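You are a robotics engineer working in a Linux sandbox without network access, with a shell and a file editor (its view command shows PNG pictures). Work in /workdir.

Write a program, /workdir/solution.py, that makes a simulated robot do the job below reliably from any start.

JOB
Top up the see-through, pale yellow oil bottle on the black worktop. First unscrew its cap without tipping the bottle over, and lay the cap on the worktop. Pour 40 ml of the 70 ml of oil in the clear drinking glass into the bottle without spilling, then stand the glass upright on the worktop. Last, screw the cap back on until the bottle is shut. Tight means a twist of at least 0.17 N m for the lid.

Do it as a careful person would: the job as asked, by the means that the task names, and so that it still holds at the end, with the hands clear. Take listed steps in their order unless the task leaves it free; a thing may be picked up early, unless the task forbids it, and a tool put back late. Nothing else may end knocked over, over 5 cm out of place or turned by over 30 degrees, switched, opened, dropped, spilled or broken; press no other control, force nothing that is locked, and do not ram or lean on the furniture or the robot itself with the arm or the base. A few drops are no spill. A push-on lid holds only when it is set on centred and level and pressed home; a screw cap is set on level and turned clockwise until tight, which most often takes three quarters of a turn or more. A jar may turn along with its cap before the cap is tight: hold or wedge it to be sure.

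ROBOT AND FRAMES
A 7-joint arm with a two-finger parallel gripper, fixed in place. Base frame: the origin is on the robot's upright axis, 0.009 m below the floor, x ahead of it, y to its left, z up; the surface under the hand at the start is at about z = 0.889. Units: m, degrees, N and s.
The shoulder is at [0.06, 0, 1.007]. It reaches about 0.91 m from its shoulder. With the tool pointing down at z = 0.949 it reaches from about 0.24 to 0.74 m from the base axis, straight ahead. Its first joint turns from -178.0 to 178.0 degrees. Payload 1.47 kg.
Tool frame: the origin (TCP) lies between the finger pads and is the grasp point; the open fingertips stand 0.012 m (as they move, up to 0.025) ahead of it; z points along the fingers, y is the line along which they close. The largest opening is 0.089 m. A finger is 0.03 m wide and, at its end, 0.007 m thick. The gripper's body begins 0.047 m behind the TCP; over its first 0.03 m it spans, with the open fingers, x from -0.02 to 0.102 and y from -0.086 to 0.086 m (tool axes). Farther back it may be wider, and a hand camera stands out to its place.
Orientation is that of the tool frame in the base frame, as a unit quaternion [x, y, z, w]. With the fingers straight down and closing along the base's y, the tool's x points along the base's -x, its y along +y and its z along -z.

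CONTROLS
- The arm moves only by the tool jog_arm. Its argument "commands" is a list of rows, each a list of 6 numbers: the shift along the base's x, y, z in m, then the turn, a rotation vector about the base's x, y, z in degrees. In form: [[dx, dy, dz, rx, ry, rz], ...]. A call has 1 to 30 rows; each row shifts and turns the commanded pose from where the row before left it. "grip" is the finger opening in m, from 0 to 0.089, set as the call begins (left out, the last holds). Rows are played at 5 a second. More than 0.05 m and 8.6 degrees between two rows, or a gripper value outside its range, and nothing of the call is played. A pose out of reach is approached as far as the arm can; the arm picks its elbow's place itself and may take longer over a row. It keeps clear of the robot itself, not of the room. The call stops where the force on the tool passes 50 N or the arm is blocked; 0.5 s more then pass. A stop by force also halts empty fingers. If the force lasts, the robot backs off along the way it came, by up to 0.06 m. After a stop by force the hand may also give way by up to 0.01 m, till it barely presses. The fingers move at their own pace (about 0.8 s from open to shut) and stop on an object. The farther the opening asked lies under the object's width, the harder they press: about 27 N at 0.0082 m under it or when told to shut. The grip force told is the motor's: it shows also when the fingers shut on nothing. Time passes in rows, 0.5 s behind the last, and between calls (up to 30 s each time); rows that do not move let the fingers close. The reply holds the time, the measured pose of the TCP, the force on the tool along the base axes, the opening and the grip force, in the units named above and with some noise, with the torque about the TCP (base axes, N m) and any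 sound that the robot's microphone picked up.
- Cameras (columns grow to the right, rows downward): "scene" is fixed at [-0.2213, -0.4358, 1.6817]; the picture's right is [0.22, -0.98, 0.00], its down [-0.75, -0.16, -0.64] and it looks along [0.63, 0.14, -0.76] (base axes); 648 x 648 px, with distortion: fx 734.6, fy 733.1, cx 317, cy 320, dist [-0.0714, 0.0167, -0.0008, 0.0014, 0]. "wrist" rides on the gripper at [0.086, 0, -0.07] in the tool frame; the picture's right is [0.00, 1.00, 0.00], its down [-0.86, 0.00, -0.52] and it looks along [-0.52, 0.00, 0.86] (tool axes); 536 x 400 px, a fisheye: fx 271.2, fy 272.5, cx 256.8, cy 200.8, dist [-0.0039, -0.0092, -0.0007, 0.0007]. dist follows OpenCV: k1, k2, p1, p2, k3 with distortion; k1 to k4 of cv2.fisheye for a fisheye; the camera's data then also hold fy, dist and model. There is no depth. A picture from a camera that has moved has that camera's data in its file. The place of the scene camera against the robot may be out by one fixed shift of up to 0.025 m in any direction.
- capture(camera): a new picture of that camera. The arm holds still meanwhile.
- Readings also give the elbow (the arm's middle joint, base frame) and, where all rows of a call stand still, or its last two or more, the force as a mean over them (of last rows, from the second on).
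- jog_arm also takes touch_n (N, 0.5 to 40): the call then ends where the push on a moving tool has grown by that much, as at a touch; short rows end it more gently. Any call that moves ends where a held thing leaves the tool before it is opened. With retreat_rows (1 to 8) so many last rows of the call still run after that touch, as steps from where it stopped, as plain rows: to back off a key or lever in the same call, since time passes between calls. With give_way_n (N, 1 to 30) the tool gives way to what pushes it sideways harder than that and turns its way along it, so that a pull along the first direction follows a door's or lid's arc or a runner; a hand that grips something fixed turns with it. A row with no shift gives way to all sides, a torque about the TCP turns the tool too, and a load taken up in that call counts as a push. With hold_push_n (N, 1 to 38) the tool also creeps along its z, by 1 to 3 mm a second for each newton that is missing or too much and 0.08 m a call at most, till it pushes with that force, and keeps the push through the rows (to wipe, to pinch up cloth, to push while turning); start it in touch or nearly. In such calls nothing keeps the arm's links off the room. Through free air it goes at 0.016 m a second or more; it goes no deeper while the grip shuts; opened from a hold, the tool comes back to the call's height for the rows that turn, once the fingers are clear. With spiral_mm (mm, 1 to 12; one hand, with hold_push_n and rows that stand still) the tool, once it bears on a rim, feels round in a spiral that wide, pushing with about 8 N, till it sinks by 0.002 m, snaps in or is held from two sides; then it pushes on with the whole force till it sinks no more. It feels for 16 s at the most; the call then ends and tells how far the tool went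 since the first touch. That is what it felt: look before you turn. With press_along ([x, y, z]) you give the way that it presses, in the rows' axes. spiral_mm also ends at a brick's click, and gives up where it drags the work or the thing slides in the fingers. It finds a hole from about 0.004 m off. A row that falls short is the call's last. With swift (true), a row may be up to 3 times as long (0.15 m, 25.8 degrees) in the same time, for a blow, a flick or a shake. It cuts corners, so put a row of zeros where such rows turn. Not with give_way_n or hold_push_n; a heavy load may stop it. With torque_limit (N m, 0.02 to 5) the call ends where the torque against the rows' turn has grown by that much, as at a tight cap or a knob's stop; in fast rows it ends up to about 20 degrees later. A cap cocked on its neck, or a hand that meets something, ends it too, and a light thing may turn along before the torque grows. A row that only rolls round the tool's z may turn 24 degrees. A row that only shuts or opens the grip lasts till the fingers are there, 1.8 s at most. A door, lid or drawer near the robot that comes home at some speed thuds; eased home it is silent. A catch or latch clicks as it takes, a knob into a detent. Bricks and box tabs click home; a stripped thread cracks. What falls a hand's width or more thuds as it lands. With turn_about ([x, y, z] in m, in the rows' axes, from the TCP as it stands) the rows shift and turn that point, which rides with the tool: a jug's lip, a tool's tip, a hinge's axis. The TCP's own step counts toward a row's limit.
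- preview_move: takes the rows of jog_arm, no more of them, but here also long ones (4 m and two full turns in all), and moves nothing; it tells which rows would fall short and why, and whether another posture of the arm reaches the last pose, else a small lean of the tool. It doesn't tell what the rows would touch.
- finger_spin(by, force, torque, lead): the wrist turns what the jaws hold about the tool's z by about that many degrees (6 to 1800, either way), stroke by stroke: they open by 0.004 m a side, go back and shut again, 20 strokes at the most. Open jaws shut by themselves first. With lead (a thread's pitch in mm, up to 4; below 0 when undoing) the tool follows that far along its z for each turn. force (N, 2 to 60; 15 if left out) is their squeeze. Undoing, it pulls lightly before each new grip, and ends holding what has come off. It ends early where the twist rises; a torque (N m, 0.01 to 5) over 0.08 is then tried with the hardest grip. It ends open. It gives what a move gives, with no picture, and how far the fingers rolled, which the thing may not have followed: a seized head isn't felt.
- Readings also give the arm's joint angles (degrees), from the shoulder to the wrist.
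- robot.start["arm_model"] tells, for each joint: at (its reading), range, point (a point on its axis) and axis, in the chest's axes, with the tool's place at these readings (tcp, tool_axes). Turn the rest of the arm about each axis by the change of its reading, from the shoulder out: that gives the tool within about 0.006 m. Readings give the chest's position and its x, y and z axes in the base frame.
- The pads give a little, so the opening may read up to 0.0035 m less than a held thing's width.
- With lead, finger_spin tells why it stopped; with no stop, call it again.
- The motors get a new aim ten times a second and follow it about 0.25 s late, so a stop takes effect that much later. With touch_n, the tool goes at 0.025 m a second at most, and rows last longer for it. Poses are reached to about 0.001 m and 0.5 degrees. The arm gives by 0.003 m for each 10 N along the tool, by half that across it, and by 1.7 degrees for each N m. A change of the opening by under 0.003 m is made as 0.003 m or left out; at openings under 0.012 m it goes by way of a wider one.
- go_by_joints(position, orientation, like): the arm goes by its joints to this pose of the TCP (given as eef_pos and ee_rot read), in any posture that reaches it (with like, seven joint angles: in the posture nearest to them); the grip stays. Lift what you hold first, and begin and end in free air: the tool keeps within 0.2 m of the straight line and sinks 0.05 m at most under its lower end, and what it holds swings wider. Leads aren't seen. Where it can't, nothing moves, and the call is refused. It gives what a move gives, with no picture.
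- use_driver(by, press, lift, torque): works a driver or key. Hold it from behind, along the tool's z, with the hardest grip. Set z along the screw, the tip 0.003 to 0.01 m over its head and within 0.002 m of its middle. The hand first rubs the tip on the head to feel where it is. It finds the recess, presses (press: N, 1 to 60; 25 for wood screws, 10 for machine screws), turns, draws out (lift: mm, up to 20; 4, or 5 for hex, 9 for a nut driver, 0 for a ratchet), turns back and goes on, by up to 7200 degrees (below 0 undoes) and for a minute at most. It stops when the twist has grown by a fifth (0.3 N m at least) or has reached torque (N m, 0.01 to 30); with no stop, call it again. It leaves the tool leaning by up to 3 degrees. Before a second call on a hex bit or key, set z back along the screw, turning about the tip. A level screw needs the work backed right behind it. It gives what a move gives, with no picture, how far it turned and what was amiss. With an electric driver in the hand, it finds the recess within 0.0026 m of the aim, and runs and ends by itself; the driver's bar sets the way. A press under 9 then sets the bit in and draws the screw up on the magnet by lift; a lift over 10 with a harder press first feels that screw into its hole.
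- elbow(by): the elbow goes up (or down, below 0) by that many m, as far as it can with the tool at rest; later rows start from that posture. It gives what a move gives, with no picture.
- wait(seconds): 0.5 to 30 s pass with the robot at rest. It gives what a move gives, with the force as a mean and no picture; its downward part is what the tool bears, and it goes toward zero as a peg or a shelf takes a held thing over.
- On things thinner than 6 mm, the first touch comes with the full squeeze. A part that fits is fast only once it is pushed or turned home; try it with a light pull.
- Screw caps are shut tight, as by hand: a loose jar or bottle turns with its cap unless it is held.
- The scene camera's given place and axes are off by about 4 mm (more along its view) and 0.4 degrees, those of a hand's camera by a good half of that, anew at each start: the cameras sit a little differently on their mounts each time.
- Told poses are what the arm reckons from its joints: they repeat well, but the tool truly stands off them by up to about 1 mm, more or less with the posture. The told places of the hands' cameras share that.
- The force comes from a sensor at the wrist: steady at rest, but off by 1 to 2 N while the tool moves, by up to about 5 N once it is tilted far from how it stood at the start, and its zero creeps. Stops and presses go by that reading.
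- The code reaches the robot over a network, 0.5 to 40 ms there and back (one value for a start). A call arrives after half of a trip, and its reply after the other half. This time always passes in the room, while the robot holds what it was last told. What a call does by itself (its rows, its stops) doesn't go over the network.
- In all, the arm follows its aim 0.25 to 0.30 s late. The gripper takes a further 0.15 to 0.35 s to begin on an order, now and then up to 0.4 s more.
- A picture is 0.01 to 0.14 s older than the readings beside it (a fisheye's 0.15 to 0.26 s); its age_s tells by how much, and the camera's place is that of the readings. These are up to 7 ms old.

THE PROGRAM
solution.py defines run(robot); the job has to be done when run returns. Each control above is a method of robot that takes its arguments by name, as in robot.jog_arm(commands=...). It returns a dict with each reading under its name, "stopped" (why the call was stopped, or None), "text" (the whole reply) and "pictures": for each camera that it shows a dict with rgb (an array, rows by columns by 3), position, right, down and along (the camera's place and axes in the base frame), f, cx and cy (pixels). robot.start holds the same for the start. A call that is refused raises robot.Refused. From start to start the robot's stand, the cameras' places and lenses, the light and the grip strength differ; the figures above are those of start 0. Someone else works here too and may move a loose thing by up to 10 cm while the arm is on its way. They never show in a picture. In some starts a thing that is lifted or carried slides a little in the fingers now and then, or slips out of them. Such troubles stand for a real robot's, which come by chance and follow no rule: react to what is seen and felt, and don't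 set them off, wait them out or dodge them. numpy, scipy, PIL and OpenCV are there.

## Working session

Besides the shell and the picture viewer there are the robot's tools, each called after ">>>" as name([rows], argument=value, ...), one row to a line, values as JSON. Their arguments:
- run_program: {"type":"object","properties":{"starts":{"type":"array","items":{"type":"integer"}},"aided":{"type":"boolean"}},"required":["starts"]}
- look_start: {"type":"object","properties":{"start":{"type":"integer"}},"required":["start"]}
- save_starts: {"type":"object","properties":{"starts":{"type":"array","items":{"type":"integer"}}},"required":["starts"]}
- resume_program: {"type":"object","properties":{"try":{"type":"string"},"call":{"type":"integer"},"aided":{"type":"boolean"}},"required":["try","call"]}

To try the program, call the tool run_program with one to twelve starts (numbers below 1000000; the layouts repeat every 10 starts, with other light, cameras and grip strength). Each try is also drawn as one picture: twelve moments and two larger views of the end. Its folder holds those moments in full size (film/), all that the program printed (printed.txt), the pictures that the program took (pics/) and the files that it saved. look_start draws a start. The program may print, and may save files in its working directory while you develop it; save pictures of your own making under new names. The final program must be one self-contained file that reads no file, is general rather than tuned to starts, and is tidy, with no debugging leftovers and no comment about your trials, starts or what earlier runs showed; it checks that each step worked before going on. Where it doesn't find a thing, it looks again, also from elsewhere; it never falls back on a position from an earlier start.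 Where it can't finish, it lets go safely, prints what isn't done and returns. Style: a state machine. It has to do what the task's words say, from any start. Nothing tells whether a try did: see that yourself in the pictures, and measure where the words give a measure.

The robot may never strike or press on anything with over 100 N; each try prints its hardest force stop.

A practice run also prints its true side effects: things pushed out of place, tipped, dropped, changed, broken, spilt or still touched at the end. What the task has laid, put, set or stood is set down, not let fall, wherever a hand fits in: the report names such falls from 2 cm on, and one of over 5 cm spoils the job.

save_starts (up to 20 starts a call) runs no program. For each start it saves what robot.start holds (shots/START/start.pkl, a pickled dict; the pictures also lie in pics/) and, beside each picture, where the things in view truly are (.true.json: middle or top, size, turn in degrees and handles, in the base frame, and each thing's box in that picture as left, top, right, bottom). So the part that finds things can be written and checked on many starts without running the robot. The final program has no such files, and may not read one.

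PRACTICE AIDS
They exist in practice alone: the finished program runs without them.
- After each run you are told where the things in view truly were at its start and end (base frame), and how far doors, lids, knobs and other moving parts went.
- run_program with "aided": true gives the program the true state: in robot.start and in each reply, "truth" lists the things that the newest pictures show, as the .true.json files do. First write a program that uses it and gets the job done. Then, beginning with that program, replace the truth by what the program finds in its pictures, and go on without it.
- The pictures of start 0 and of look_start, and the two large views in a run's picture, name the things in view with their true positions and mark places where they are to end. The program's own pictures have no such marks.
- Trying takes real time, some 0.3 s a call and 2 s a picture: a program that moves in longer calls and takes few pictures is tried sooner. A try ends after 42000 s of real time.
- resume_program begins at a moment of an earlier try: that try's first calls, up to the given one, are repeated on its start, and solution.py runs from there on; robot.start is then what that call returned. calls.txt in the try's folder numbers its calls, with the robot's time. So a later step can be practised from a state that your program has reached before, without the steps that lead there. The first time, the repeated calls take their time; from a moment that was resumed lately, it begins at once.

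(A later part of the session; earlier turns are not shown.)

```bash
cd /workdir; cat > tmp/lay.py <<'E'
import json,sys,pickle,numpy as np
for i in map(int,sys.argv[1:]):
    T={}
    for c in ['scene','wrist']:
        for t in json.load(open(f'shots/{i}/pics/000_{c}.true.json'))['things']: T[t['name']]=t
    b=T['olive oil bottle'];a=np.radians(b['yaw']);R=np.array([[np.cos(a),np.sin(a),0],[-np.sin(a),np.cos(a),0],[0,0,1]])
    o=np.array(b['centre']);o[2]=b['foot_top_z'][0]
    d=pickle.load(open(f'shots/{i}/start.pkl','rb'))
    f=lambda p:np.round(R@(np.array(p)-o),3)
    print(i,'yaw',b['yaw'],'z',o[2],'shoulder',f([.06,0,1.007]),'tcp',f(d['eef_pos']),'cam',f(d['pictures']['scene']['position']),'glass',f(T['table glass']['centre']),d['chest position'],d['joint angles'])
    if i in (6,12,13):
      for t in T.values():
        if 'magnet' in t['name']: continue
        print('   ',t['name'],f(t.get('centre',t.get('top',[0,0,0]))),{k:v for k,v in t.items() if k not in('name','box')})
E
python3 tmp/lay.py $(seq 0 19)
```

```text
0 yaw -51.0 z 0.889 shoulder [-0.63  -0.111  0.118] tcp [-0.353 -0.099  0.427] cam [-0.469 -0.604  0.793] glass [-0.161 -0.224  0.045] [0.0001, 0.0002, 1.0069] [-39.9, -16.9, -5.5, 71.7, -1.9, 125.1, 134.1]
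1 yaw -3.0 z 0.87 shoulder [-0.56  -0.157  0.137] tcp [-0.299 -0.173  0.428] cam [-0.301 -0.756  0.705] glass [-0.16  -0.225  0.045] [-0.0001, 0.0002, 1.007] [-104.2, -43.4, 32.9, 76.5, 33.1, 136.9, 126.5]
2 yaw 46.0 z 0.879 shoulder [-0.579 -0.244  0.128] tcp [-0.241 -0.107  0.428] cam [-0.498 -0.636  0.747] glass [-0.159 -0.226  0.045] [-0.0001, -0.0, 1.0071] [62.1, -1.5, 5.6, 58.2, 0.2, 123.3, -112.2]
3 yaw -42.0 z 0.89 shoulder [-0.633 -0.165  0.117] tcp [-0.412 -0.026  0.428] cam [-0.353 -0.78   0.653] glass [-0.158 -0.226  0.045] [-0.0, -0.0001, 1.0069] [-42.1, -21.1, 18.1, 73.2, 8.0, 126.6, 159.7]
4 yaw 39.0 z 0.875 shoulder [-0.574 -0.18   0.132] tcp [-0.314 -0.05   0.462] cam [-0.611 -0.648  0.642] glass [-0.162 -0.224  0.045] [-0.0002, -0.0001, 1.0068] [60.7, -9.9, 3.4, 60.0, 0.8, 129.9, -115.4]
5 yaw 51.0 z 0.871 shoulder [-0.581 -0.227  0.136] tcp [-0.362 -0.372  0.428] cam [-0.442 -0.689  0.745] glass [-0.16  -0.226  0.045] [-0.0001, 0.0, 1.0071] [72.0, -28.1, -27.3, 79.2, -15.4, 125.2, -141.5]
6 yaw 48.0 z 0.89 shoulder [-0.63  -0.24   0.117] tcp [-0.382  0.069  0.427] cam [-0.726 -1.056  1.323] glass [-0.159 -0.225  0.045] [-0.0, 0.0, 1.0071] [102.8, 11.5, -5.2, 38.3, 1.3, 130.3, -81.5]
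    olive oil bottle [0.    0.    0.109] {'centre': [0.303, 0.629, 0.999], 'size': [0.099, 0.099, 0.218], 'yaw': 48.0, 'tilt': 0, 'foot_top_z': [0.89, 1.108]}
    table glass [-0.159 -0.225  0.045] {'centre': [0.364, 0.36, 0.935], 'size': [0.06, 0.057, 0.09], 'yaw': 48.0, 'tilt': 0, 'foot_top_z': [0.89, 0.98]}
    end worktop [-0.095 -0.223  0.   ] {'top': [0.405, 0.409, 0.89], 'size': [0.24, 0.38], 'yaw': -42.0}
    freezer door [-0.334  0.431  0.507] {'centre': [-0.241, 0.669, 1.397], 'handles': [[-0.462, 0.862, 1.26]], 'moves': 'turns', 'axis': [0.0, 0.0, 1.0], 'pivot': [-0.038, 0.456, 1.14], 'now': -0.0, 'shut_open': [0.0, 110.0]}
7 yaw 44.0 z 0.872 shoulder [-0.584 -0.194  0.135] tcp [-0.337 -0.297  0.357] cam [-0.592 -0.692  0.605] glass [-0.159 -0.226  0.045] [0.0, -0.0, 1.007] [51.1, -32.8, -15.8, 100.3, -9.1, 111.3, -145.8]
8 yaw 5.0 z 0.872 shoulder [-0.52  -0.161  0.135] tcp [-0.305  0.009  0.427] cam [-0.521 -0.678  0.688] glass [-0.159 -0.225  0.045] [-0.0002, -0.0001, 1.0068] [41.7, -20.3, 1.1, 78.6, 0.4, 121.7, -137.0]
9 yaw 46.0 z 0.872 shoulder [-0.576 -0.184  0.135] tcp [-0.322 -0.015  0.428] cam [-0.375 -0.721  0.725] glass [-0.159 -0.226  0.045] [-0.0002, -0.0, 1.0069] [77.9, -15.0, 1.2, 73.9, 0.4, 121.1, -100.8]
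10 yaw -51.0 z 0.889 shoulder [-0.63  -0.111  0.118] tcp [-0.357 -0.238  0.428] cam [-0.416 -0.56   0.85 ] glass [-0.161 -0.224  0.045] [0.0, 0.0, 1.0071] [-69.2, -12.5, -4.8, 67.5, -1.2, 124.8, 105.3]
11 yaw -3.0 z 0.885 shoulder [-0.56  -0.157  0.122] tcp [-0.341 -0.319  0.452] cam [-0.35  -0.689  0.768] glass [-0.16  -0.225  0.045] [0.0001, 0.0, 1.007] [-26.6, -13.6, -8.5, 63.3, -2.6, 130.0, 143.5]
12 yaw 46.0 z 0.875 shoulder [-0.579 -0.244  0.132] tcp [-0.322 -0.084  0.428] cam [-0.468 -1.05   0.848] glass [-0.158 -0.226  0.046] [-0.0, -0.0001, 1.007] [76.0, -14.7, 1.4, 73.0, 0.4, 121.8, -102.4]
    olive oil bottle [0.    0.    0.109] {'centre': [0.286, 0.586, 0.984], 'size': [0.099, 0.099, 0.218], 'yaw': 46.0, 'tilt': 0, 'foot_top_z': [0.875, 1.093]}
    table glass [-0.158 -0.226  0.046] {'centre': [0.339, 0.315, 0.921], 'size': [0.06, 0.057, 0.09], 'yaw': 46.0, 'tilt': 0, 'foot_top_z': [0.875, 0.966]}
    end worktop [-0.095 -0.224  0.001] {'top': [0.381, 0.362, 0.876], 'size': [0.24, 0.38], 'yaw': -44.0}
    wooden lid [-0.18   0.018  0.09 ] {'centre': [0.148, 0.469, 0.965], 'size': [0.104, 0.104, 0.028], 'yaw': 46.0, 'tilt': 0, 'foot_top_z': [0.951, 0.979]}
    lid [0.    0.    0.214] {'centre': [0.286, 0.586, 1.089], 'size': [0.034, 0.034, 0.016], 'yaw': 46.0, 'tilt': 0, 'foot_top_z': [1.081, 1.097]}
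    salt crock [-0.18   0.018  0.038] {'centre': [0.148, 0.469, 0.913], 'size': [0.104, 0.101, 0.075], 'yaw': 46.0, 'tilt': 0, 'foot_top_z': [0.875, 0.951]}
13 yaw -42.0 z 0.874 shoulder [-0.633 -0.165  0.133] tcp [-0.358 -0.228  0.429] cam [-0.677 -0.978  0.812] glass [-0.158 -0.226  0.046] [0.0001, -0.0001, 1.007] [-55.1, -18.4, 0.2, 76.2, 0.1, 122.2, 125.1]
    olive oil bottle [0.    0.    0.109] {'centre': [0.641, -0.301, 0.983], 'size': [0.099, 0.099, 0.218], 'yaw': -42.0, 'tilt': 0, 'foot_top_z': [0.874, 1.092]}
    table glass [-0.158 -0.226  0.046] {'centre': [0.372, -0.363, 0.92], 'size': [0.06, 0.057, 0.09], 'yaw': -42.0, 'tilt': 0, 'foot_top_z': [0.874, 0.965]}
    end worktop [-0.096 -0.224  0.   ] {'top': [0.42, -0.403, 0.874], 'size': [0.24, 0.38], 'yaw': -132.0}
14 yaw 39.0 z 0.887 shoulder [-0.574 -0.18   0.12 ] tcp [-0.347 -0.31   0.428] cam [-0.38  -0.695  0.75 ] glass [-0.162 -0.224  0.045] [-0.0001, -0.0, 1.007] [85.1, -31.1, -34.0, 72.5, -22.8, 131.7, -140.6]
15 yaw 51.0 z 0.885 shoulder [-0.581 -0.227  0.122] tcp [-0.299 -0.2    0.428] cam [-0.611 -0.901  0.954] glass [-0.16  -0.226  0.045] [0.0001, 0.0001, 1.007] [55.0, -16.5, 0.9, 72.2, 0.3, 124.2, -124.1]
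16 yaw 48.0 z 0.887 shoulder [-0.63 -0.24  0.12] tcp [-0.351 -0.22   0.428] cam [-0.529 -0.662  0.699] glass [-0.159 -0.225  0.045] [0.0002, 0.0002, 1.0069] [51.5, -16.5, 0.5, 71.7, 0.1, 124.8, -127.9]
17 yaw 44.0 z 0.886 shoulder [-0.584 -0.194  0.121] tcp [-0.316 -0.074  0.469] cam [-0.404 -0.686  0.75 ] glass [-0.159 -0.226  0.045] [-0.0001, -0.0, 1.0069] [58.8, -4.0, 8.1, 48.5, 0.9, 135.5, -112.5]
18 yaw 5.0 z 0.89 shoulder [-0.52  -0.161  0.117] tcp [-0.273 -0.063  0.429] cam [-0.239 -0.805  0.649] glass [-0.159 -0.225  0.045] [-0.0001, -0.0001, 1.007] [114.7, -34.0, -36.3, 69.7, -27.9, 135.0, -117.1]
19 yaw 46.0 z 0.888 shoulder [-0.576 -0.184  0.119] tcp [-0.331 -0.282  0.428] cam [-0.443 -0.754  0.645] glass [-0.159 -0.226  0.045] [0.0001, 0.0001, 1.0071] [68.5, -22.5, -24.3, 73.2, -11.3, 126.9, -140.9]
```

>>> look_start(start=6)

```text
clock: 0.0
eef_pos: [-0.0038, 0.3914, 1.3173]
ee_rot: [0.0, 1.0, 0.0, 0.001]
ft_force: [0.0, 0.0, 0.0]
moment: [0.0, 0.0, 0.0]
opening: 0.0888
grip_force: 0.0
joint angles: [102.8, 11.5, -5.2, 38.3, 1.3, 130.3, -81.5]
elbow: [0.04, 0.1082, 1.2839]
chest position: [-0.0, 0.0, 1.0071]
chest axes: [[1.0, -0.0004, 0.0], [0.0004, 1.0, 0.0], [0.0, 0.0, 1.0]]
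pictures: runs/002_start6/pics/000_scene.png, runs/002_start6/pics/000_wrist.png
```

View /workdir/runs/002_start6/pics/000_scene.png

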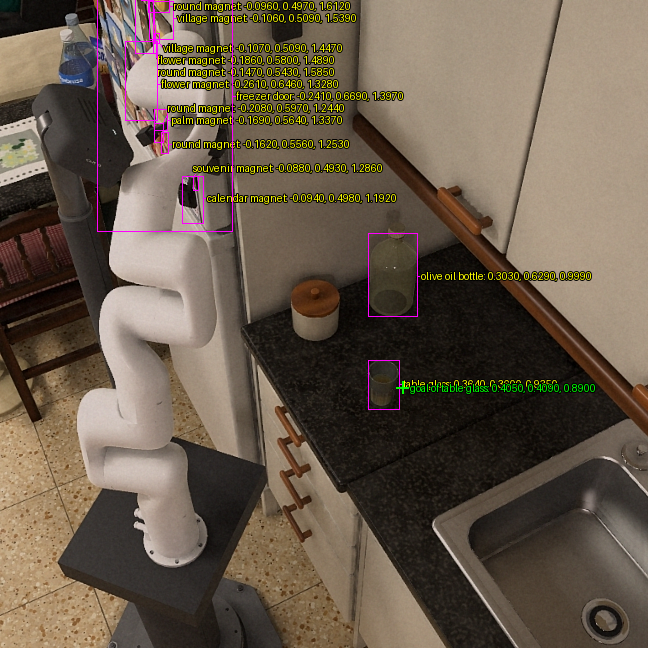

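>>> save_starts(starts=[20,21,22,23,24,25,26,27,28,29,30,31,32,33,34,35,36,37,38,39])

```text
shots/20: start.pkl, pics/000_scene.true.json, pics/000_wrist.true.json
shots/21: start.pkl, pics/000_scene.true.json, pics/000_wrist.true.json
shots/22: start.pkl, pics/000_scene.true.json, pics/000_wrist.true.json
shots/23: start.pkl, pics/000_scene.true.json, pics/000_wrist.true.json
shots/24: start.pkl, pics/000_scene.true.json, pics/000_wrist.true.json
shots/25: start.pkl, pics/000_scene.true.json, pics/000_wrist.true.json
shots/26: start.pkl, pics/000_scene.true.json, pics/000_wrist.true.json
shots/27: start.pkl, pics/000_scene.true.json, pics/000_wrist.true.json
shots/28: start.pkl, pics/000_scene.true.json, pics/000_wrist.true.json
shots/29: start.pkl, pics/000_scene.true.json, pics/000_wrist.true.json
shots/30: start.pkl, pics/000_scene.true.json, pics/000_wrist.true.json
shots/31: start.pkl, pics/000_scene.true.json, pics/000_wrist.true.json
shots/32: start.pkl, pics/000_scene.true.json, pics/000_wrist.true.json
shots/33: start.pkl, pics/000_scene.true.json, pics/000_wrist.true.json
shots/34: start.pkl, pics/000_scene.true.json, pics/000_wrist.true.json
shots/35: start.pkl, pics/000_scene.true.json, pics/000_wrist.true.json
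shots/36: start.pkl, pics/000_scene.true.json, pics/000_wrist.true.json
shots/37: start.pkl, pics/000_scene.true.json, pics/000_wrist.true.json
shots/38: start.pkl, pics/000_scene.true.json, pics/000_wrist.true.json
shots/39: start.pkl, pics/000_scene.true.json, pics/000_wrist.true.json
```

```bash
cd /workdir; python3 tmp/lay.py $(seq 20 39); python3 -c "
import pickle,numpy as np,cv2,json
G=[];B=[]
for i in range(20):
    d=pickle.load(open(f'shots/{i}/start.pkl','rb'))
    T={t['name']:t for t in json.load(open(f'shots/{i}/pics/000_scene.true.json'))['things']}
    im=d['pictures']['scene']['rgb']
    b=T['table glass']['box'];c=((b[0]+b[2])//2,(b[1]+b[3])//2)
    G.append(cv2.resize(im[c[1]-50:c[1]+50,c[0]-45:c[0]+45],None,fx=4,fy=4,interpolation=cv2.INTER_CUBIC))
im=np.vstack([np.hstack(G[i:i+5]) for i in range(0,20,5)])[...,::-1]
cv2.imwrite('tmp/g.png',np.clip(im*1.8,0,255))
"
```

```text
20 yaw 39.0 z 0.883 shoulder [-0.621 -0.196  0.124] tcp [-0.357 -0.08   0.428] cam [-0.477 -0.65   0.746] glass [-0.161 -0.224  0.045] [0.0002, -0.0, 1.0069] [62.2, -15.9, 0.3, 72.3, 0.1, 123.6, -117.5]
21 yaw -3.0 z 0.888 shoulder [-0.56  -0.157  0.119] tcp [-0.306 -0.225  0.428] cam [-0.549 -0.663  0.684] glass [-0.16  -0.225  0.045] [-0.0, -0.0001, 1.0069] [-41.9, -20.3, 13.7, 73.6, 5.9, 125.9, 154.5]
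22 yaw 1.0 z 0.873 shoulder [-0.561 -0.202  0.134] tcp [-0.306 -0.139  0.428] cam [-0.357 -0.68   0.774] glass [-0.158 -0.226  0.045] [-0.0, -0.0, 1.007] [71.7, -28.4, -28.1, 78.6, -16.1, 125.9, -143.1]
23 yaw -42.0 z 0.881 shoulder [-0.633 -0.165  0.126] tcp [-0.38  -0.324  0.428] cam [-0.298 -0.782  0.67 ] glass [-0.158 -0.226  0.045] [-0.0, 0.0002, 1.0071] [-73.5, -14.3, -0.5, 71.3, -0.1, 123.0, 106.0]
24 yaw 39.0 z 0.886 shoulder [-0.574 -0.18   0.121] tcp [-0.355 -0.32   0.428] cam [-0.494 -0.701  0.681] glass [-0.162 -0.224  0.045] [-0.0001, 0.0, 1.007] [81.8, -31.1, -33.8, 72.9, -22.6, 131.5, -143.4]
25 yaw 51.0 z 0.88 shoulder [-0.581 -0.227  0.127] tcp [-0.331 -0.038  0.428] cam [-0.432 -0.536  0.859] glass [-0.16  -0.226  0.045] [0.0, 0.0001, 1.007] [86.2, -12.1, 1.4, 69.4, 0.4, 122.6, -92.2]
26 yaw 48.0 z 0.877 shoulder [-0.63 -0.24  0.13] tcp [-0.408 -0.38   0.428] cam [-0.471 -0.647  0.795] glass [-0.159 -0.225  0.045] [-0.0001, 0.0, 1.007] [76.5, -28.5, -29.8, 76.9, -17.3, 127.1, -140.8]
27 yaw 44.0 z 0.875 shoulder [-0.584 -0.194  0.132] tcp [-0.311 -0.208  0.428] cam [-0.538 -0.906  0.989] glass [-0.159 -0.226  0.045] [0.0002, -0.0001, 1.0071] [46.1, -20.0, -3.0, 77.4, -1.2, 122.5, -137.4]
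28 yaw 5.0 z 0.883 shoulder [-0.52  -0.161  0.124] tcp [-0.263 -0.205  0.428] cam [-0.347 -0.786  0.648] glass [-0.159 -0.225  0.045] [-0.0002, 0.0, 1.007] [-98.7, -38.7, 34.3, 72.3, 31.1, 136.9, 133.0]
29 yaw 46.0 z 0.881 shoulder [-0.576 -0.184  0.126] tcp [-0.313 -0.043  0.428] cam [-0.502 -0.647  0.737] glass [-0.159 -0.226  0.046] [-0.0001, -0.0001, 1.0071] [72.1, -14.3, 1.3, 71.1, 0.5, 123.3, -106.5]
30 yaw 39.0 z 0.887 shoulder [-0.621 -0.196  0.12 ] tcp [-0.288 -0.255  0.428] cam [-0.461 -0.58   0.815] glass [-0.161 -0.224  0.045] [0.0, -0.0001, 1.007] [53.4, -6.3, -20.6, 61.5, -2.8, 124.3, -148.6]
31 yaw -3.0 z 0.88 shoulder [-0.56  -0.157  0.127] tcp [-0.372  0.043  0.428] cam [-0.283 -0.764  0.699] glass [-0.16  -0.225  0.045] [0.0001, -0.0, 1.007] [48.5, -18.9, -2.8, 75.5, -1.1, 123.4, -134.8]
32 yaw 46.0 z 0.885 shoulder [-0.579 -0.244  0.122] tcp [-0.306 -0.145  0.429] cam [-0.48  -1.021  0.881] glass [-0.159 -0.226  0.046] [0.0001, 0.0, 1.007] [58.2, -15.0, 5.1, 70.7, 1.6, 124.2, -116.0]
33 yaw -42.0 z 0.887 shoulder [-0.633 -0.165  0.12 ] tcp [-0.41  -0.38   0.429] cam [-0.344 -0.611  0.874] glass [-0.158 -0.226  0.045] [-0.0001, 0.0, 1.007] [-82.2, -11.2, -2.8, 66.8, -0.5, 124.3, 94.8]
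34 yaw -6.0 z 0.87 shoulder [-0.561 -0.136  0.137] tcp [-0.311 -0.06   0.428] cam [-0.612 -0.86   0.994] glass [-0.161 -0.224  0.045] [-0.0001, 0.0001, 1.0071] [72.5, -30.2, -29.4, 79.3, -17.9, 126.3, -144.4]
35 yaw 51.0 z 0.878 shoulder [-0.581 -0.227  0.129] tcp [-0.32  -0.298  0.428] cam [-0.48  -1.081  0.794] glass [-0.16  -0.226  0.046] [-0.0001, -0.0001, 1.0071] [58.9, -20.8, -13.5, 76.5, -5.7, 123.6, -136.9]
36 yaw 48.0 z 0.878 shoulder [-0.63  -0.24   0.129] tcp [-0.387 -0.044  0.429] cam [-0.421 -0.65   0.777] glass [-0.159 -0.225  0.045] [-0.0, -0.0001, 1.007] [76.3, -12.7, 7.5, 70.2, 2.2, 122.2, -95.1]
37 yaw 44.0 z 0.877 shoulder [-0.584 -0.194  0.13 ] tcp [-0.334 -0.024  0.455] cam [-0.481 -0.476  0.873] glass [-0.159 -0.226  0.046] [0.0002, 0.0002, 1.0071] [73.2, -9.0, 3.8, 60.3, 0.9, 128.4, -102.5]
38 yaw 50.0 z 0.879 shoulder [-0.542 -0.202  0.128] tcp [-0.194 -0.095  0.428] cam [-0.428 -0.758  0.648] glass [-0.16  -0.225  0.045] [-0.0, 0.0, 1.0069] [61.3, -1.7, 5.6, 58.6, 0.2, 123.1, -113.1]
39 yaw 46.0 z 0.873 shoulder [-0.576 -0.184  0.134] tcp [-0.364 -0.336  0.428] cam [-0.392 -0.562  0.858] glass [-0.159 -0.226  0.045] [0.0002, 0.0, 1.0072] [76.8, -31.2, -30.9, 78.3, -19.6, 127.5, -142.6][ WARN:0@0.256] global loadsave.cpp:1063 imwrite_ Unsupported depth image for selected encoder is fallbacked to CV_8U.
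```

View /workdir/tmp/g.png

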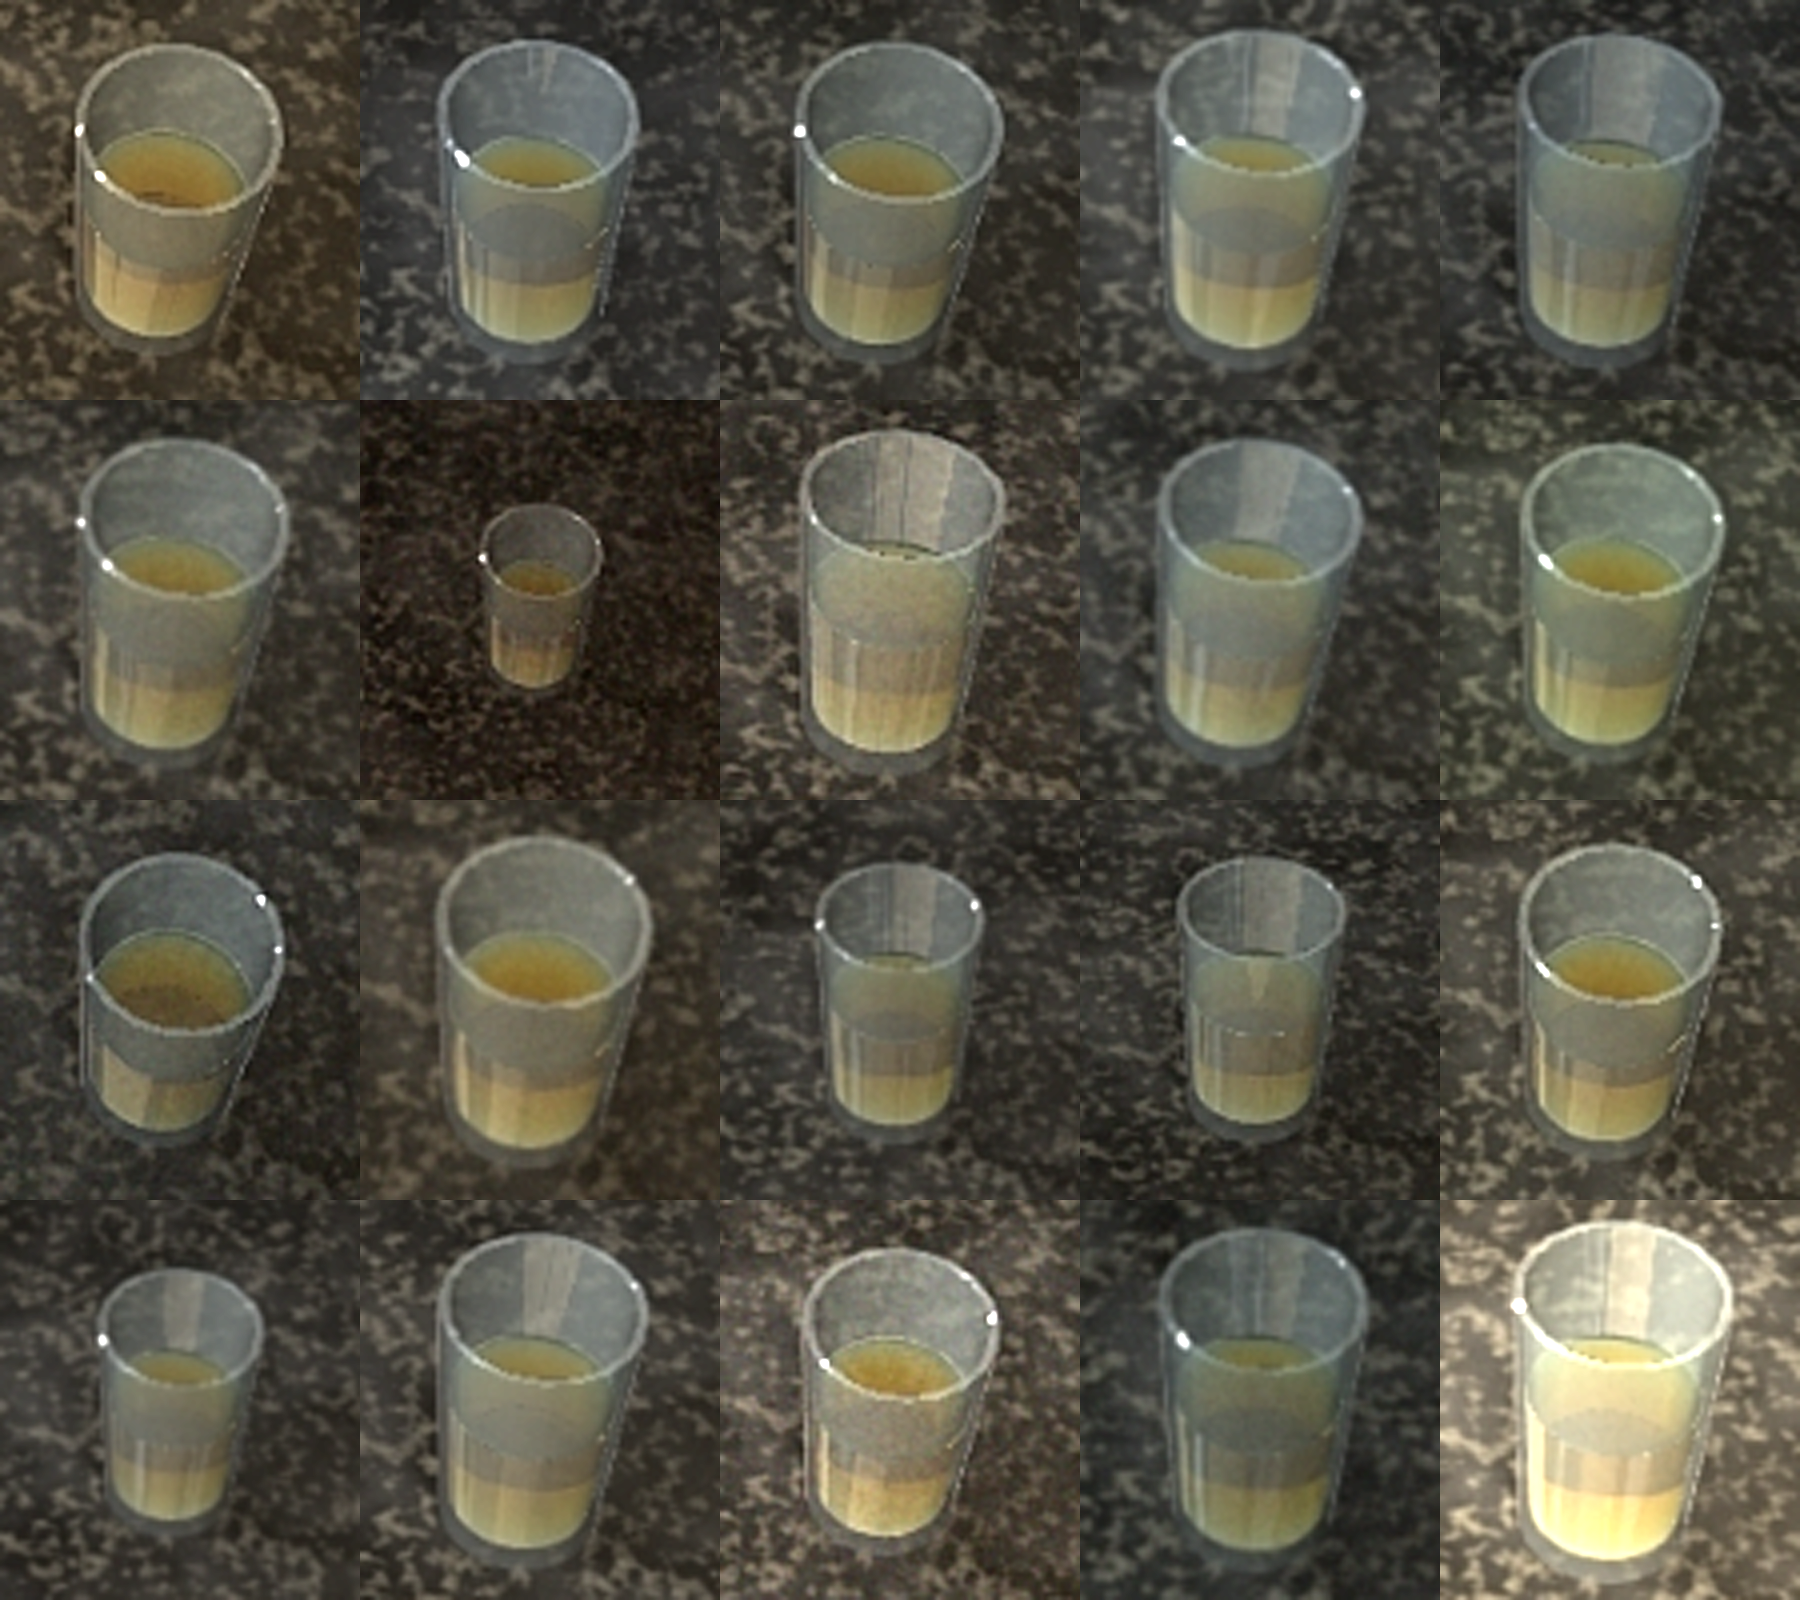

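```bash
cd /workdir; cat > tmp/lib.py <<'E'
import json,pickle,numpy as np,cv2
def project(cam,P):
    P=np.asarray(P,float)-np.asarray(cam['position'])
    x=P@np.asarray(cam['right']);y=P@np.asarray(cam['down']);z=P@np.asarray(cam['along'])
    k=cam['dist']
    if cam['model']=='fisheye':
        r=np.hypot(x,y)+1e-12;t=np.arctan2(r,z);t2=t*t
        s=t*(1+t2*(k[0]+t2*(k[1]+t2*(k[2]+t2*k[3]))))/r
        a,b=x*s,y*s
    else:
        x=x/z;y=y/z;r2=x*x+y*y;s=1+r2*(k[0]+r2*(k[1]+r2*k[4]))
        a=x*s+2*k[2]*x*y+k[3]*(r2+2*x*x);b=y*s+k[2]*(r2+2*y*y)+2*k[3]*x*y
    return np.stack([cam['f']*a+cam['cx'],cam['fy']*b+cam['cy']],-1)
def ray(cam,px):
    px=np.asarray(px,float);a=(px[...,0]-cam['cx'])/cam['f'];b=(px[...,1]-cam['cy'])/cam['fy'];k=cam['dist']
    if cam['model']=='fisheye':
        d=np.hypot(a,b)+1e-12;t=d.copy()
        for _ in range(10):
            t2=t*t;t=d/(1+t2*(k[0]+t2*(k[1]+t2*(k[2]+t2*k[3]))))
        x,y,z=np.sin(t)*a/d,np.sin(t)*b/d,np.cos(t)
    else:
        x,y=a.copy(),b.copy()
        for _ in range(10):
            r2=x*x+y*y;s=1+r2*(k[0]+r2*(k[1]+r2*k[4]))
            x,y=(a-2*k[2]*x*y-k[3]*(r2+2*x*x))/s,(b-k[2]*(r2+2*y*y)-2*k[3]*x*y)/s
        z=np.ones_like(x)
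    v=x[...,None]*np.asarray(cam['right'])+y[...,None]*np.asarray(cam['down'])+z[...,None]*np.asarray(cam['along'])
    return v/np.linalg.norm(v,axis=-1,keepdims=True)
def start(i):
    d=pickle.load(open(f'/workdir/shots/{i}/start.pkl','rb'));T={}
    for c in ['scene','wrist']:
        for t in json.load(open(f'/workdir/shots/{i}/pics/000_{c}.true.json'))['things']: T[t['name']]=t
    b=T['olive oil bottle'];o=np.array(b['centre']);o[2]=b['foot_top_z'][0]
    g=np.array(T['table glass']['centre'])-o
    a=np.arctan2(g[1],g[0])-np.arctan2(-.225,-.16)
    R=np.array([[np.cos(a),np.sin(a),0],[-np.sin(a),np.cos(a),0],[0,0,1]])
    return d,T,o,R
def toroom(cam,o,R):
    c=dict(cam);c['position']=R@(np.array(cam['position'])-o)
    for k in('right','down','along'):c[k]=R@np.array(cam[k])
    return c
def loadpic(p):
    c=json.load(open(p[:-4]+'.json'));c['rgb']=cv2.imread(p)[...,::-1].copy()
    for k in('position','right','down','along','dist'):c[k]=np.array(c[k])
    return c
def tri(L):
    A=0;b=0
    for c,p in L:
        d=ray(c,p);M=np.eye(3)-np.outer(d,d);A=A+M;b=b+M@c['position']
    X=np.linalg.solve(A,b)
    return np.round(X,4),[np.round(project(c,X)-p,1) for c,p in L]
E
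cat > tmp/m1.py <<'E'
from lib import *
S={};W={}
for i in range(40):
    d,T,o,R=start(i);S[i]=toroom(d['pictures']['scene'],o,R);W[i]=toroom(d['pictures']['wrist'],o,R)
    if i<12:
        b=T['table glass']['box'];print(i,project(d['pictures']['scene'],T['table glass']['centre']),[t['box'] for t in json.load(open(f'/workdir/shots/{i}/pics/000_scene.true.json'))['things'] if t['name']=='table glass'])
print('rail end',tri([(S[1],(1053-648,30)),(S[3],(403,680-648)),(S[4],(980-648,665-648)),(S[6],(356,122)),(S[8],(1662-1296,10)),(S[9],(415,665-648))]))
print('corner',tri([(S[0],(189,323)),(S[1],(864-648,324)),(S[3],(214,986-648)),(S[4],(828-648,1014-648)),(S[6],(242,327)),(S[8],(1488-1296,337)),(S[9],(222,971-648))]))
print('back corner',tri([(S[0],(525,200)),(S[3],(564,940-648)),(S[4],(1118-648,892-648)),(S[8],(1800-1296,235)),(S[9],(567,912-648))]))
print('handle l',tri([(S[0],(552,68)),(S[1],(1126-648,75)),(S[3],(502,693-648)),(S[4],(1166-648,662-648)),(S[8],(1834-1296,22)),(S[9],(535,715-648))]))
print('handle r',tri([(S[1],(1172-648,130)),(S[3],(564,734-648)),(S[4],(1268-648,688-648)),(S[8],(1925-1296,60)),(S[9],(603,772-648))]))
# top-down views
u,v=np.meshgrid(np.arange(-.5,.45,.002),np.arange(.25,-.7,-.002))
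P=np.stack([u,v,0*u],-1)
L=[]
for i in [1,2,4,8,9,10]:
    p=project(W[i],P).astype(np.float32);im=cv2.remap(W[i]['rgb'],p[...,0],p[...,1],cv2.INTER_LINEAR)
    im=np.clip(im*1.5,0,255).astype(np.uint8)
    for k in range(0,475,50): im[::4,k]=(255,0,0); im[k+25 if k+25<475 else 0,::4]=(255,0,0)
    im[125,:]=(0,255,0);im[:,250]=(0,255,0)
    L.append(im)
cv2.imwrite('/workdir/tmp/td.png',np.vstack([np.hstack(L[:3]),np.hstack(L[3:])])[...,::-1])
E
cd tmp; python3 m1.py
```

```text
0 [404.9031456  416.92119444] [[383, 389, 435, 467]]
1 [369.71218659 441.36224248] [[336, 405, 386, 486]]
2 [405.10102907 415.48676071] [[384, 370, 436, 451]]
3 [379.94798938 436.7963943 ] [[353, 402, 405, 488]]
4 [417.91396608 419.78795494] [[390, 378, 442, 462]]
5 [398.13959851 419.58753076] [[385, 370, 438, 452]]
6 [373.53956545 379.88772798] [[368, 360, 399, 409]]
7 [415.90618392 423.39536533] [[382, 385, 434, 472]]
8 [406.4136074  421.31491057] [[385, 375, 437, 458]]
9 [384.03801558 433.78543404] [[372, 398, 423, 479]]
10 [399.49616301 419.71564821] [[367, 395, 418, 468]]
11 [385.54627971 425.38317067] [[357, 378, 412, 461]]
rail end (array([-0.0601,  0.0737,  0.434 ]), [array([13.6, -4.8]), array([ 2.1, -3.3]), array([11.8,  1.8]), array([-7.4,  2.1]), array([-1.7,  0.5]), array([-13.3,   2.5])])
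corner (array([-0.3313,  0.0545,  0.0186]), [array([ 3.4, -2.6]), array([ 4. , -2.8]), array([ 0.5, -4.7]), array([ 7.5, -0.2]), array([-4.3, -0.3]), array([2.8, 8.4]), array([-9.6,  1.7])])
back corner (array([ 0.2846,  0.1076, -0.0259]), [array([-0.3, -5.6]), array([ 3.6, -3.1]), array([5.4, 3.9]), array([1.7, 5.2]), array([-9.5, -2.3])])
handle l (array([-0.0849, -0.2348,  0.4995]), [array([-0.7, -5. ]), array([15.3, -7.6]), array([-1.4, -3.7]), array([15.6,  1.2]), array([-6. , 10.4]), array([-22.2,   2.4])])
handle r (array([-0.0836, -0.3341,  0.4994]), [array([19.4, -8.8]), array([-2.3, -7.3]), array([12.8,  1.1]), array([-5.4, 11.8]), array([-23.2,   1.1])])
```

View /workdir/tmp/td.png

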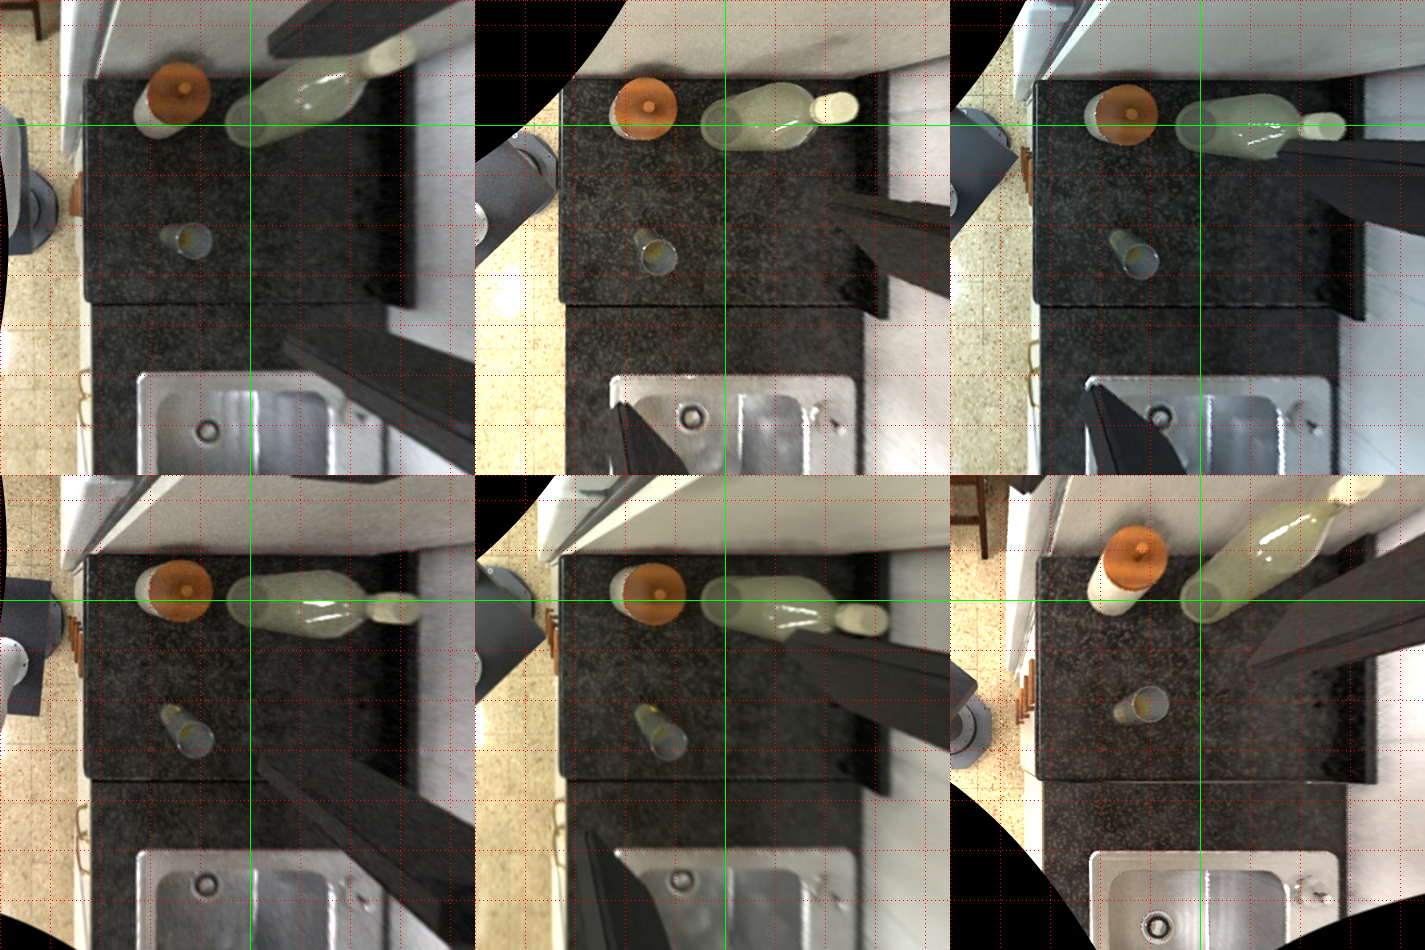

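```bash
cd /workdir; cat > tmp/common.py <<'E'
import numpy as np, cv2, pickle, json
from scipy.spatial.transform import Rotation as Rot
np.set_printoptions(precision=4,suppress=True,linewidth=200)
def tool(yaw,pitch,roll=0):
    """z heads along yaw, pitch degrees below level, camera on top."""
    y,p=np.radians([yaw,pitch])
    z=np.array([np.cos(y)*np.cos(p),np.sin(y)*np.cos(p),-np.sin(p)])
    x=np.array([np.cos(y)*np.sin(p),np.sin(y)*np.sin(p),np.cos(p)])
    return Rot.from_matrix(np.c_[x,np.cross(z,x),z])*Rot.from_euler('z',roll,degrees=True)
class A:
    def __init__(s,robot,o=None,yaw=None):
        s.r=robot;s.last=robot.start
        if o is None:
            T={t['name']:t for t in robot.start['truth']}
            b=T['olive oil bottle'];o=np.array(b['centre']);o[2]=b['foot_top_z'][0];yaw=b['yaw'];s.T=T
        s.o=np.array(o);s.yaw=yaw;s.R=Rot.from_euler('z',yaw,degrees=True)
    @property
    def p(s): return s.R.inv().apply(np.array(s.last['eef_pos'])-s.o)
    @property
    def q(s): return s.R.inv()*Rot.from_quat(s.last['ee_rot'])
    def show(s,tag=''):
        l=s.last
        print(tag,'t',l['clock'],'p',s.p,'F',s.R.inv().apply(l['ft_force']).round(2),'M',s.R.inv().apply(l['moment']).round(3),'op',l['opening'],l['grip_force'],'J',l['joint angles'],l['stopped'],[x for x in l['text'].split('\n') if x.split(':')[0] not in('clock','eef_pos','ee_rot','ft_force','moment','opening','grip_force','joint angles','elbow','chest position','chest axes','truth')])
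    def jog(s,rows,**k):
        rows=np.array(rows,float).reshape(-1,6);rows=np.c_[s.R.apply(rows[:,:3]),s.R.apply(rows[:,3:])]
        for i in range(0,len(rows),30):
            s.last=s.r.jog_arm(commands=rows[i:i+30].tolist(),**k)
            if s.last['stopped']:break
        return s.last
    def go(s,p,q=None,step=.04,turn=8,tag='go',still=0,**k):
        d=np.array(p)-s.p;w=np.zeros(3) if q is None else (q*s.q.inv()).as_rotvec(degrees=True)
        n=int(max(1,np.ceil(np.linalg.norm(d)/step),np.ceil(np.linalg.norm(w)/turn)))
        s.jog([np.r_[d,w]/n]*n+[np.zeros(6)]*still,**k);s.show(tag)
    def hub(s):
        s.go([-.28,-.2,.40])
        j7=s.last['joint angles'][6];n=int(abs(j7)/20)+1
        s.jog([[0,0,0,0,0,j7/n]]*n);s.show('hub')
    def pic(s,c='wrist',names=('olive oil bottle','lid','table glass')):
        r=s.r.capture(camera=c)
        for t in r.get('truth',[]):
            if t['name'] in names: print('   ',s.R.inv().apply(np.array(t['centre'])-s.o),{k:v for k,v in t.items() if k not in('box','centre')})
        return r
E
cat > tmp/e1.py <<'E'
def run(robot):
    a=A(robot);print(a.T['table glass'],a.T['olive oil bottle'])
    a.hub();print(a.last.keys(),a.last['pictures'].keys());print(a.last['text'])
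    for p,y,pi in [([-.2,-.2,.35],10,70),([-.2,-.15,.35],20,30),([-.2,-.2,.38],0,0),([-.2,-.1,.30],20,0),([-.15,-.2,.30],50,10),([-.1,-.1,.26],45,30),([-.04,-.04,.24],45,30),([-.0,-.06,.24],80,25),([-.1,-.1,.26],45,30),([-.16,-.225,.2],60,60),([-.17,-.26,.12],70,45),([-.16,-.28,.10],90,30)]:
        a.go(p,tool(y,pi));a.pic(names=());
        if pi in(25,45,0):a.pic('scene',names=())
    a.pic('scene')
    a.last=robot.wait(seconds=2);print(a.last['text'])
E
cat tmp/common.py tmp/e1.py > solution.py
```

```text
(no output)
```

>>> run_program(starts=[1], aided=true)

```text
start 1: the program ran to its end; ended at 28 s after 32 calls; force stops 0; side effects: none; picture: runs/004_start1/film.png
truly, at the start (base frame, m): olive oil bottle middle [0.627, 0.128, 0.979], turned -3.0 degrees; table glass middle [0.455, -0.088, 0.915], turned -3.0 degrees; end worktop top [0.518, -0.09, 0.87], turned -93.0 degrees; souvenir magnet middle [0.275, 0.348, 1.267], turned -93.0 degrees; lid middle [0.627, 0.128, 1.084], turned -3.0 degrees; calendar magnet middle [0.275, 0.355, 1.173], turned -93.0 degrees; wooden lid middle [0.448, 0.157, 0.959], turned -3.0 degrees
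truly, at the end (base frame, m): olive oil bottle middle [0.627, 0.128, 0.979], turned -3.0 degrees; table glass middle [0.455, -0.088, 0.915], turned -3.0 degrees; end worktop top [0.518, -0.09, 0.87], turned -93.0 degrees; wooden lid middle [0.448, 0.157, 0.959], turned -3.0 degrees; salt crock middle [0.448, 0.157, 0.908], turned -3.0 degrees; lid middle [0.627, 0.128, 1.084], turned -3.0 degrees
   0.2999] F [0.09 0.11 0.7 ] M [-0.073  0.056  0.02 ] op 0.0888 0.1 J [41.4, -66.4, -56.3, 142.9, 24.5, 36.5, -77.4] None ["joints allow a turn about the tool's z of: [280.0, -150.0]"]
go t 14.6 p [-0.0999 -0.0992  0.2595] F [ 0.53 -0.57  0.9 ] M [-0.036  0.118  0.09 ] op 0.0888 0.0 J [44.0, -42.6, -42.8, 141.6, 24.3, 26.3, -62.2] None ["joints allow a turn about the tool's z of: [260.0, -180.0]"]
go t 15.9 p [-0.0401 -0.0414  0.2402] F [ 0.71 -0.26  1.  ] M [-0.078  0.146  0.09 ] op 0.0888 0.0 J [64.2, -31.0, -53.6, 134.4, 33.0, 16.4, -66.8] None ["joints allow a turn about the tool's z of: [260.0, -180.0]"]
go t 18.3 p [-0.0003 -0.0587  0.2405] F [-0.03  0.6   0.6 ] M [-0.11   0.004 -0.01 ] op 0.0888 0.0 J [101.8, -42.2, -93.5, 101.7, 24.1, 58.3, -87.8] None ["joints allow a turn about the tool's z of: [280.0, -140.0]"]
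go t 20.8 p [-0.0999 -0.1001  0.2594] F [ 0.51 -0.17  0.6 ] M [-0.045  0.088  0.06 ] op 0.0888 0.1 J [41.3, -40.9, -40.7, 141.2, 28.8, 27.5, -65.3] None ["joints allow a turn about the tool's z of: [260.0, -180.0]"]
go t 23.2 p [-0.1594 -0.2244  0.1994] F [ 0.5  -0.07  0.3 ] M [-0.003  0.06   0.04 ] op 0.0888 0.0 J [30.9, -32.0, -47.5, 126.2, 5.9, 66.2, -73.0] None ["joints allow a turn about the tool's z of: [270.0, -160.0]"]
go t 24.4 p [-0.1703 -0.2595  0.1202] F [-0.21  0.19  1.  ] M [-0.121  0.024 -0.02 ] op 0.0888 0.0 J [44.1, -34.3, -73.9, 129.9, 13.4, 64.3, -99.2] None ["joints allow a turn about the tool's z of: [290.0, -130.0]"]
go t 25.9 p [-0.1595 -0.2806  0.0996] F [-0.25  0.89  0.4 ] M [-0.129 -0.027 -0.04 ] op 0.0888 0.0 J [73.5, -48.5, -100.8, 109.6, 8.1, 83.8, -110.5] None ["joints allow a turn about the tool's z of: [310.0, -110.0]"]
    [0.    0.    0.109] {'name': 'olive oil bottle', 'size': [0.099, 0.099, 0.218], 'yaw': -3.0, 'tilt': 0, 'foot_top_z': [0.87, 1.088]}
    [-0.1605 -0.2247  0.045 ] {'name': 'table glass', 'size': [0.06, 0.057, 0.09], 'yaw': -3.0, 'tilt': 0, 'foot_top_z': [0.87, 0.96]}
    [0.    0.    0.214] {'name': 'lid', 'size': [0.034, 0.034, 0.016], 'yaw': -3.0, 'tilt': 0, 'foot_top_z': [1.076, 1.092]}
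clock: 28.5
eef_pos: [0.453, -0.1441, 0.9697]
ee_rot: [0.63, 0.596, 0.362, -0.342]
ft_force: [-0.2, 1.1, 0.4]
mean force: [-0.21, 1.04, 0.39]
moment: [-0.14, -0.02, -0.03]
opening: 0.0888
grip_force: 0.0
joint angles: [73.5, -48.5, -100.8, 109.6, 8.1, 83.8, -110.5]
elbow: [0.0449, -0.2312, 1.1942]
chest position: [-0.0001, 0.0002, 1.007]
chest axes: [[1.0, 0.0, 0.0], [0.0, 1.0, 0.0], [0.0, 0.0, 1.0]]
```

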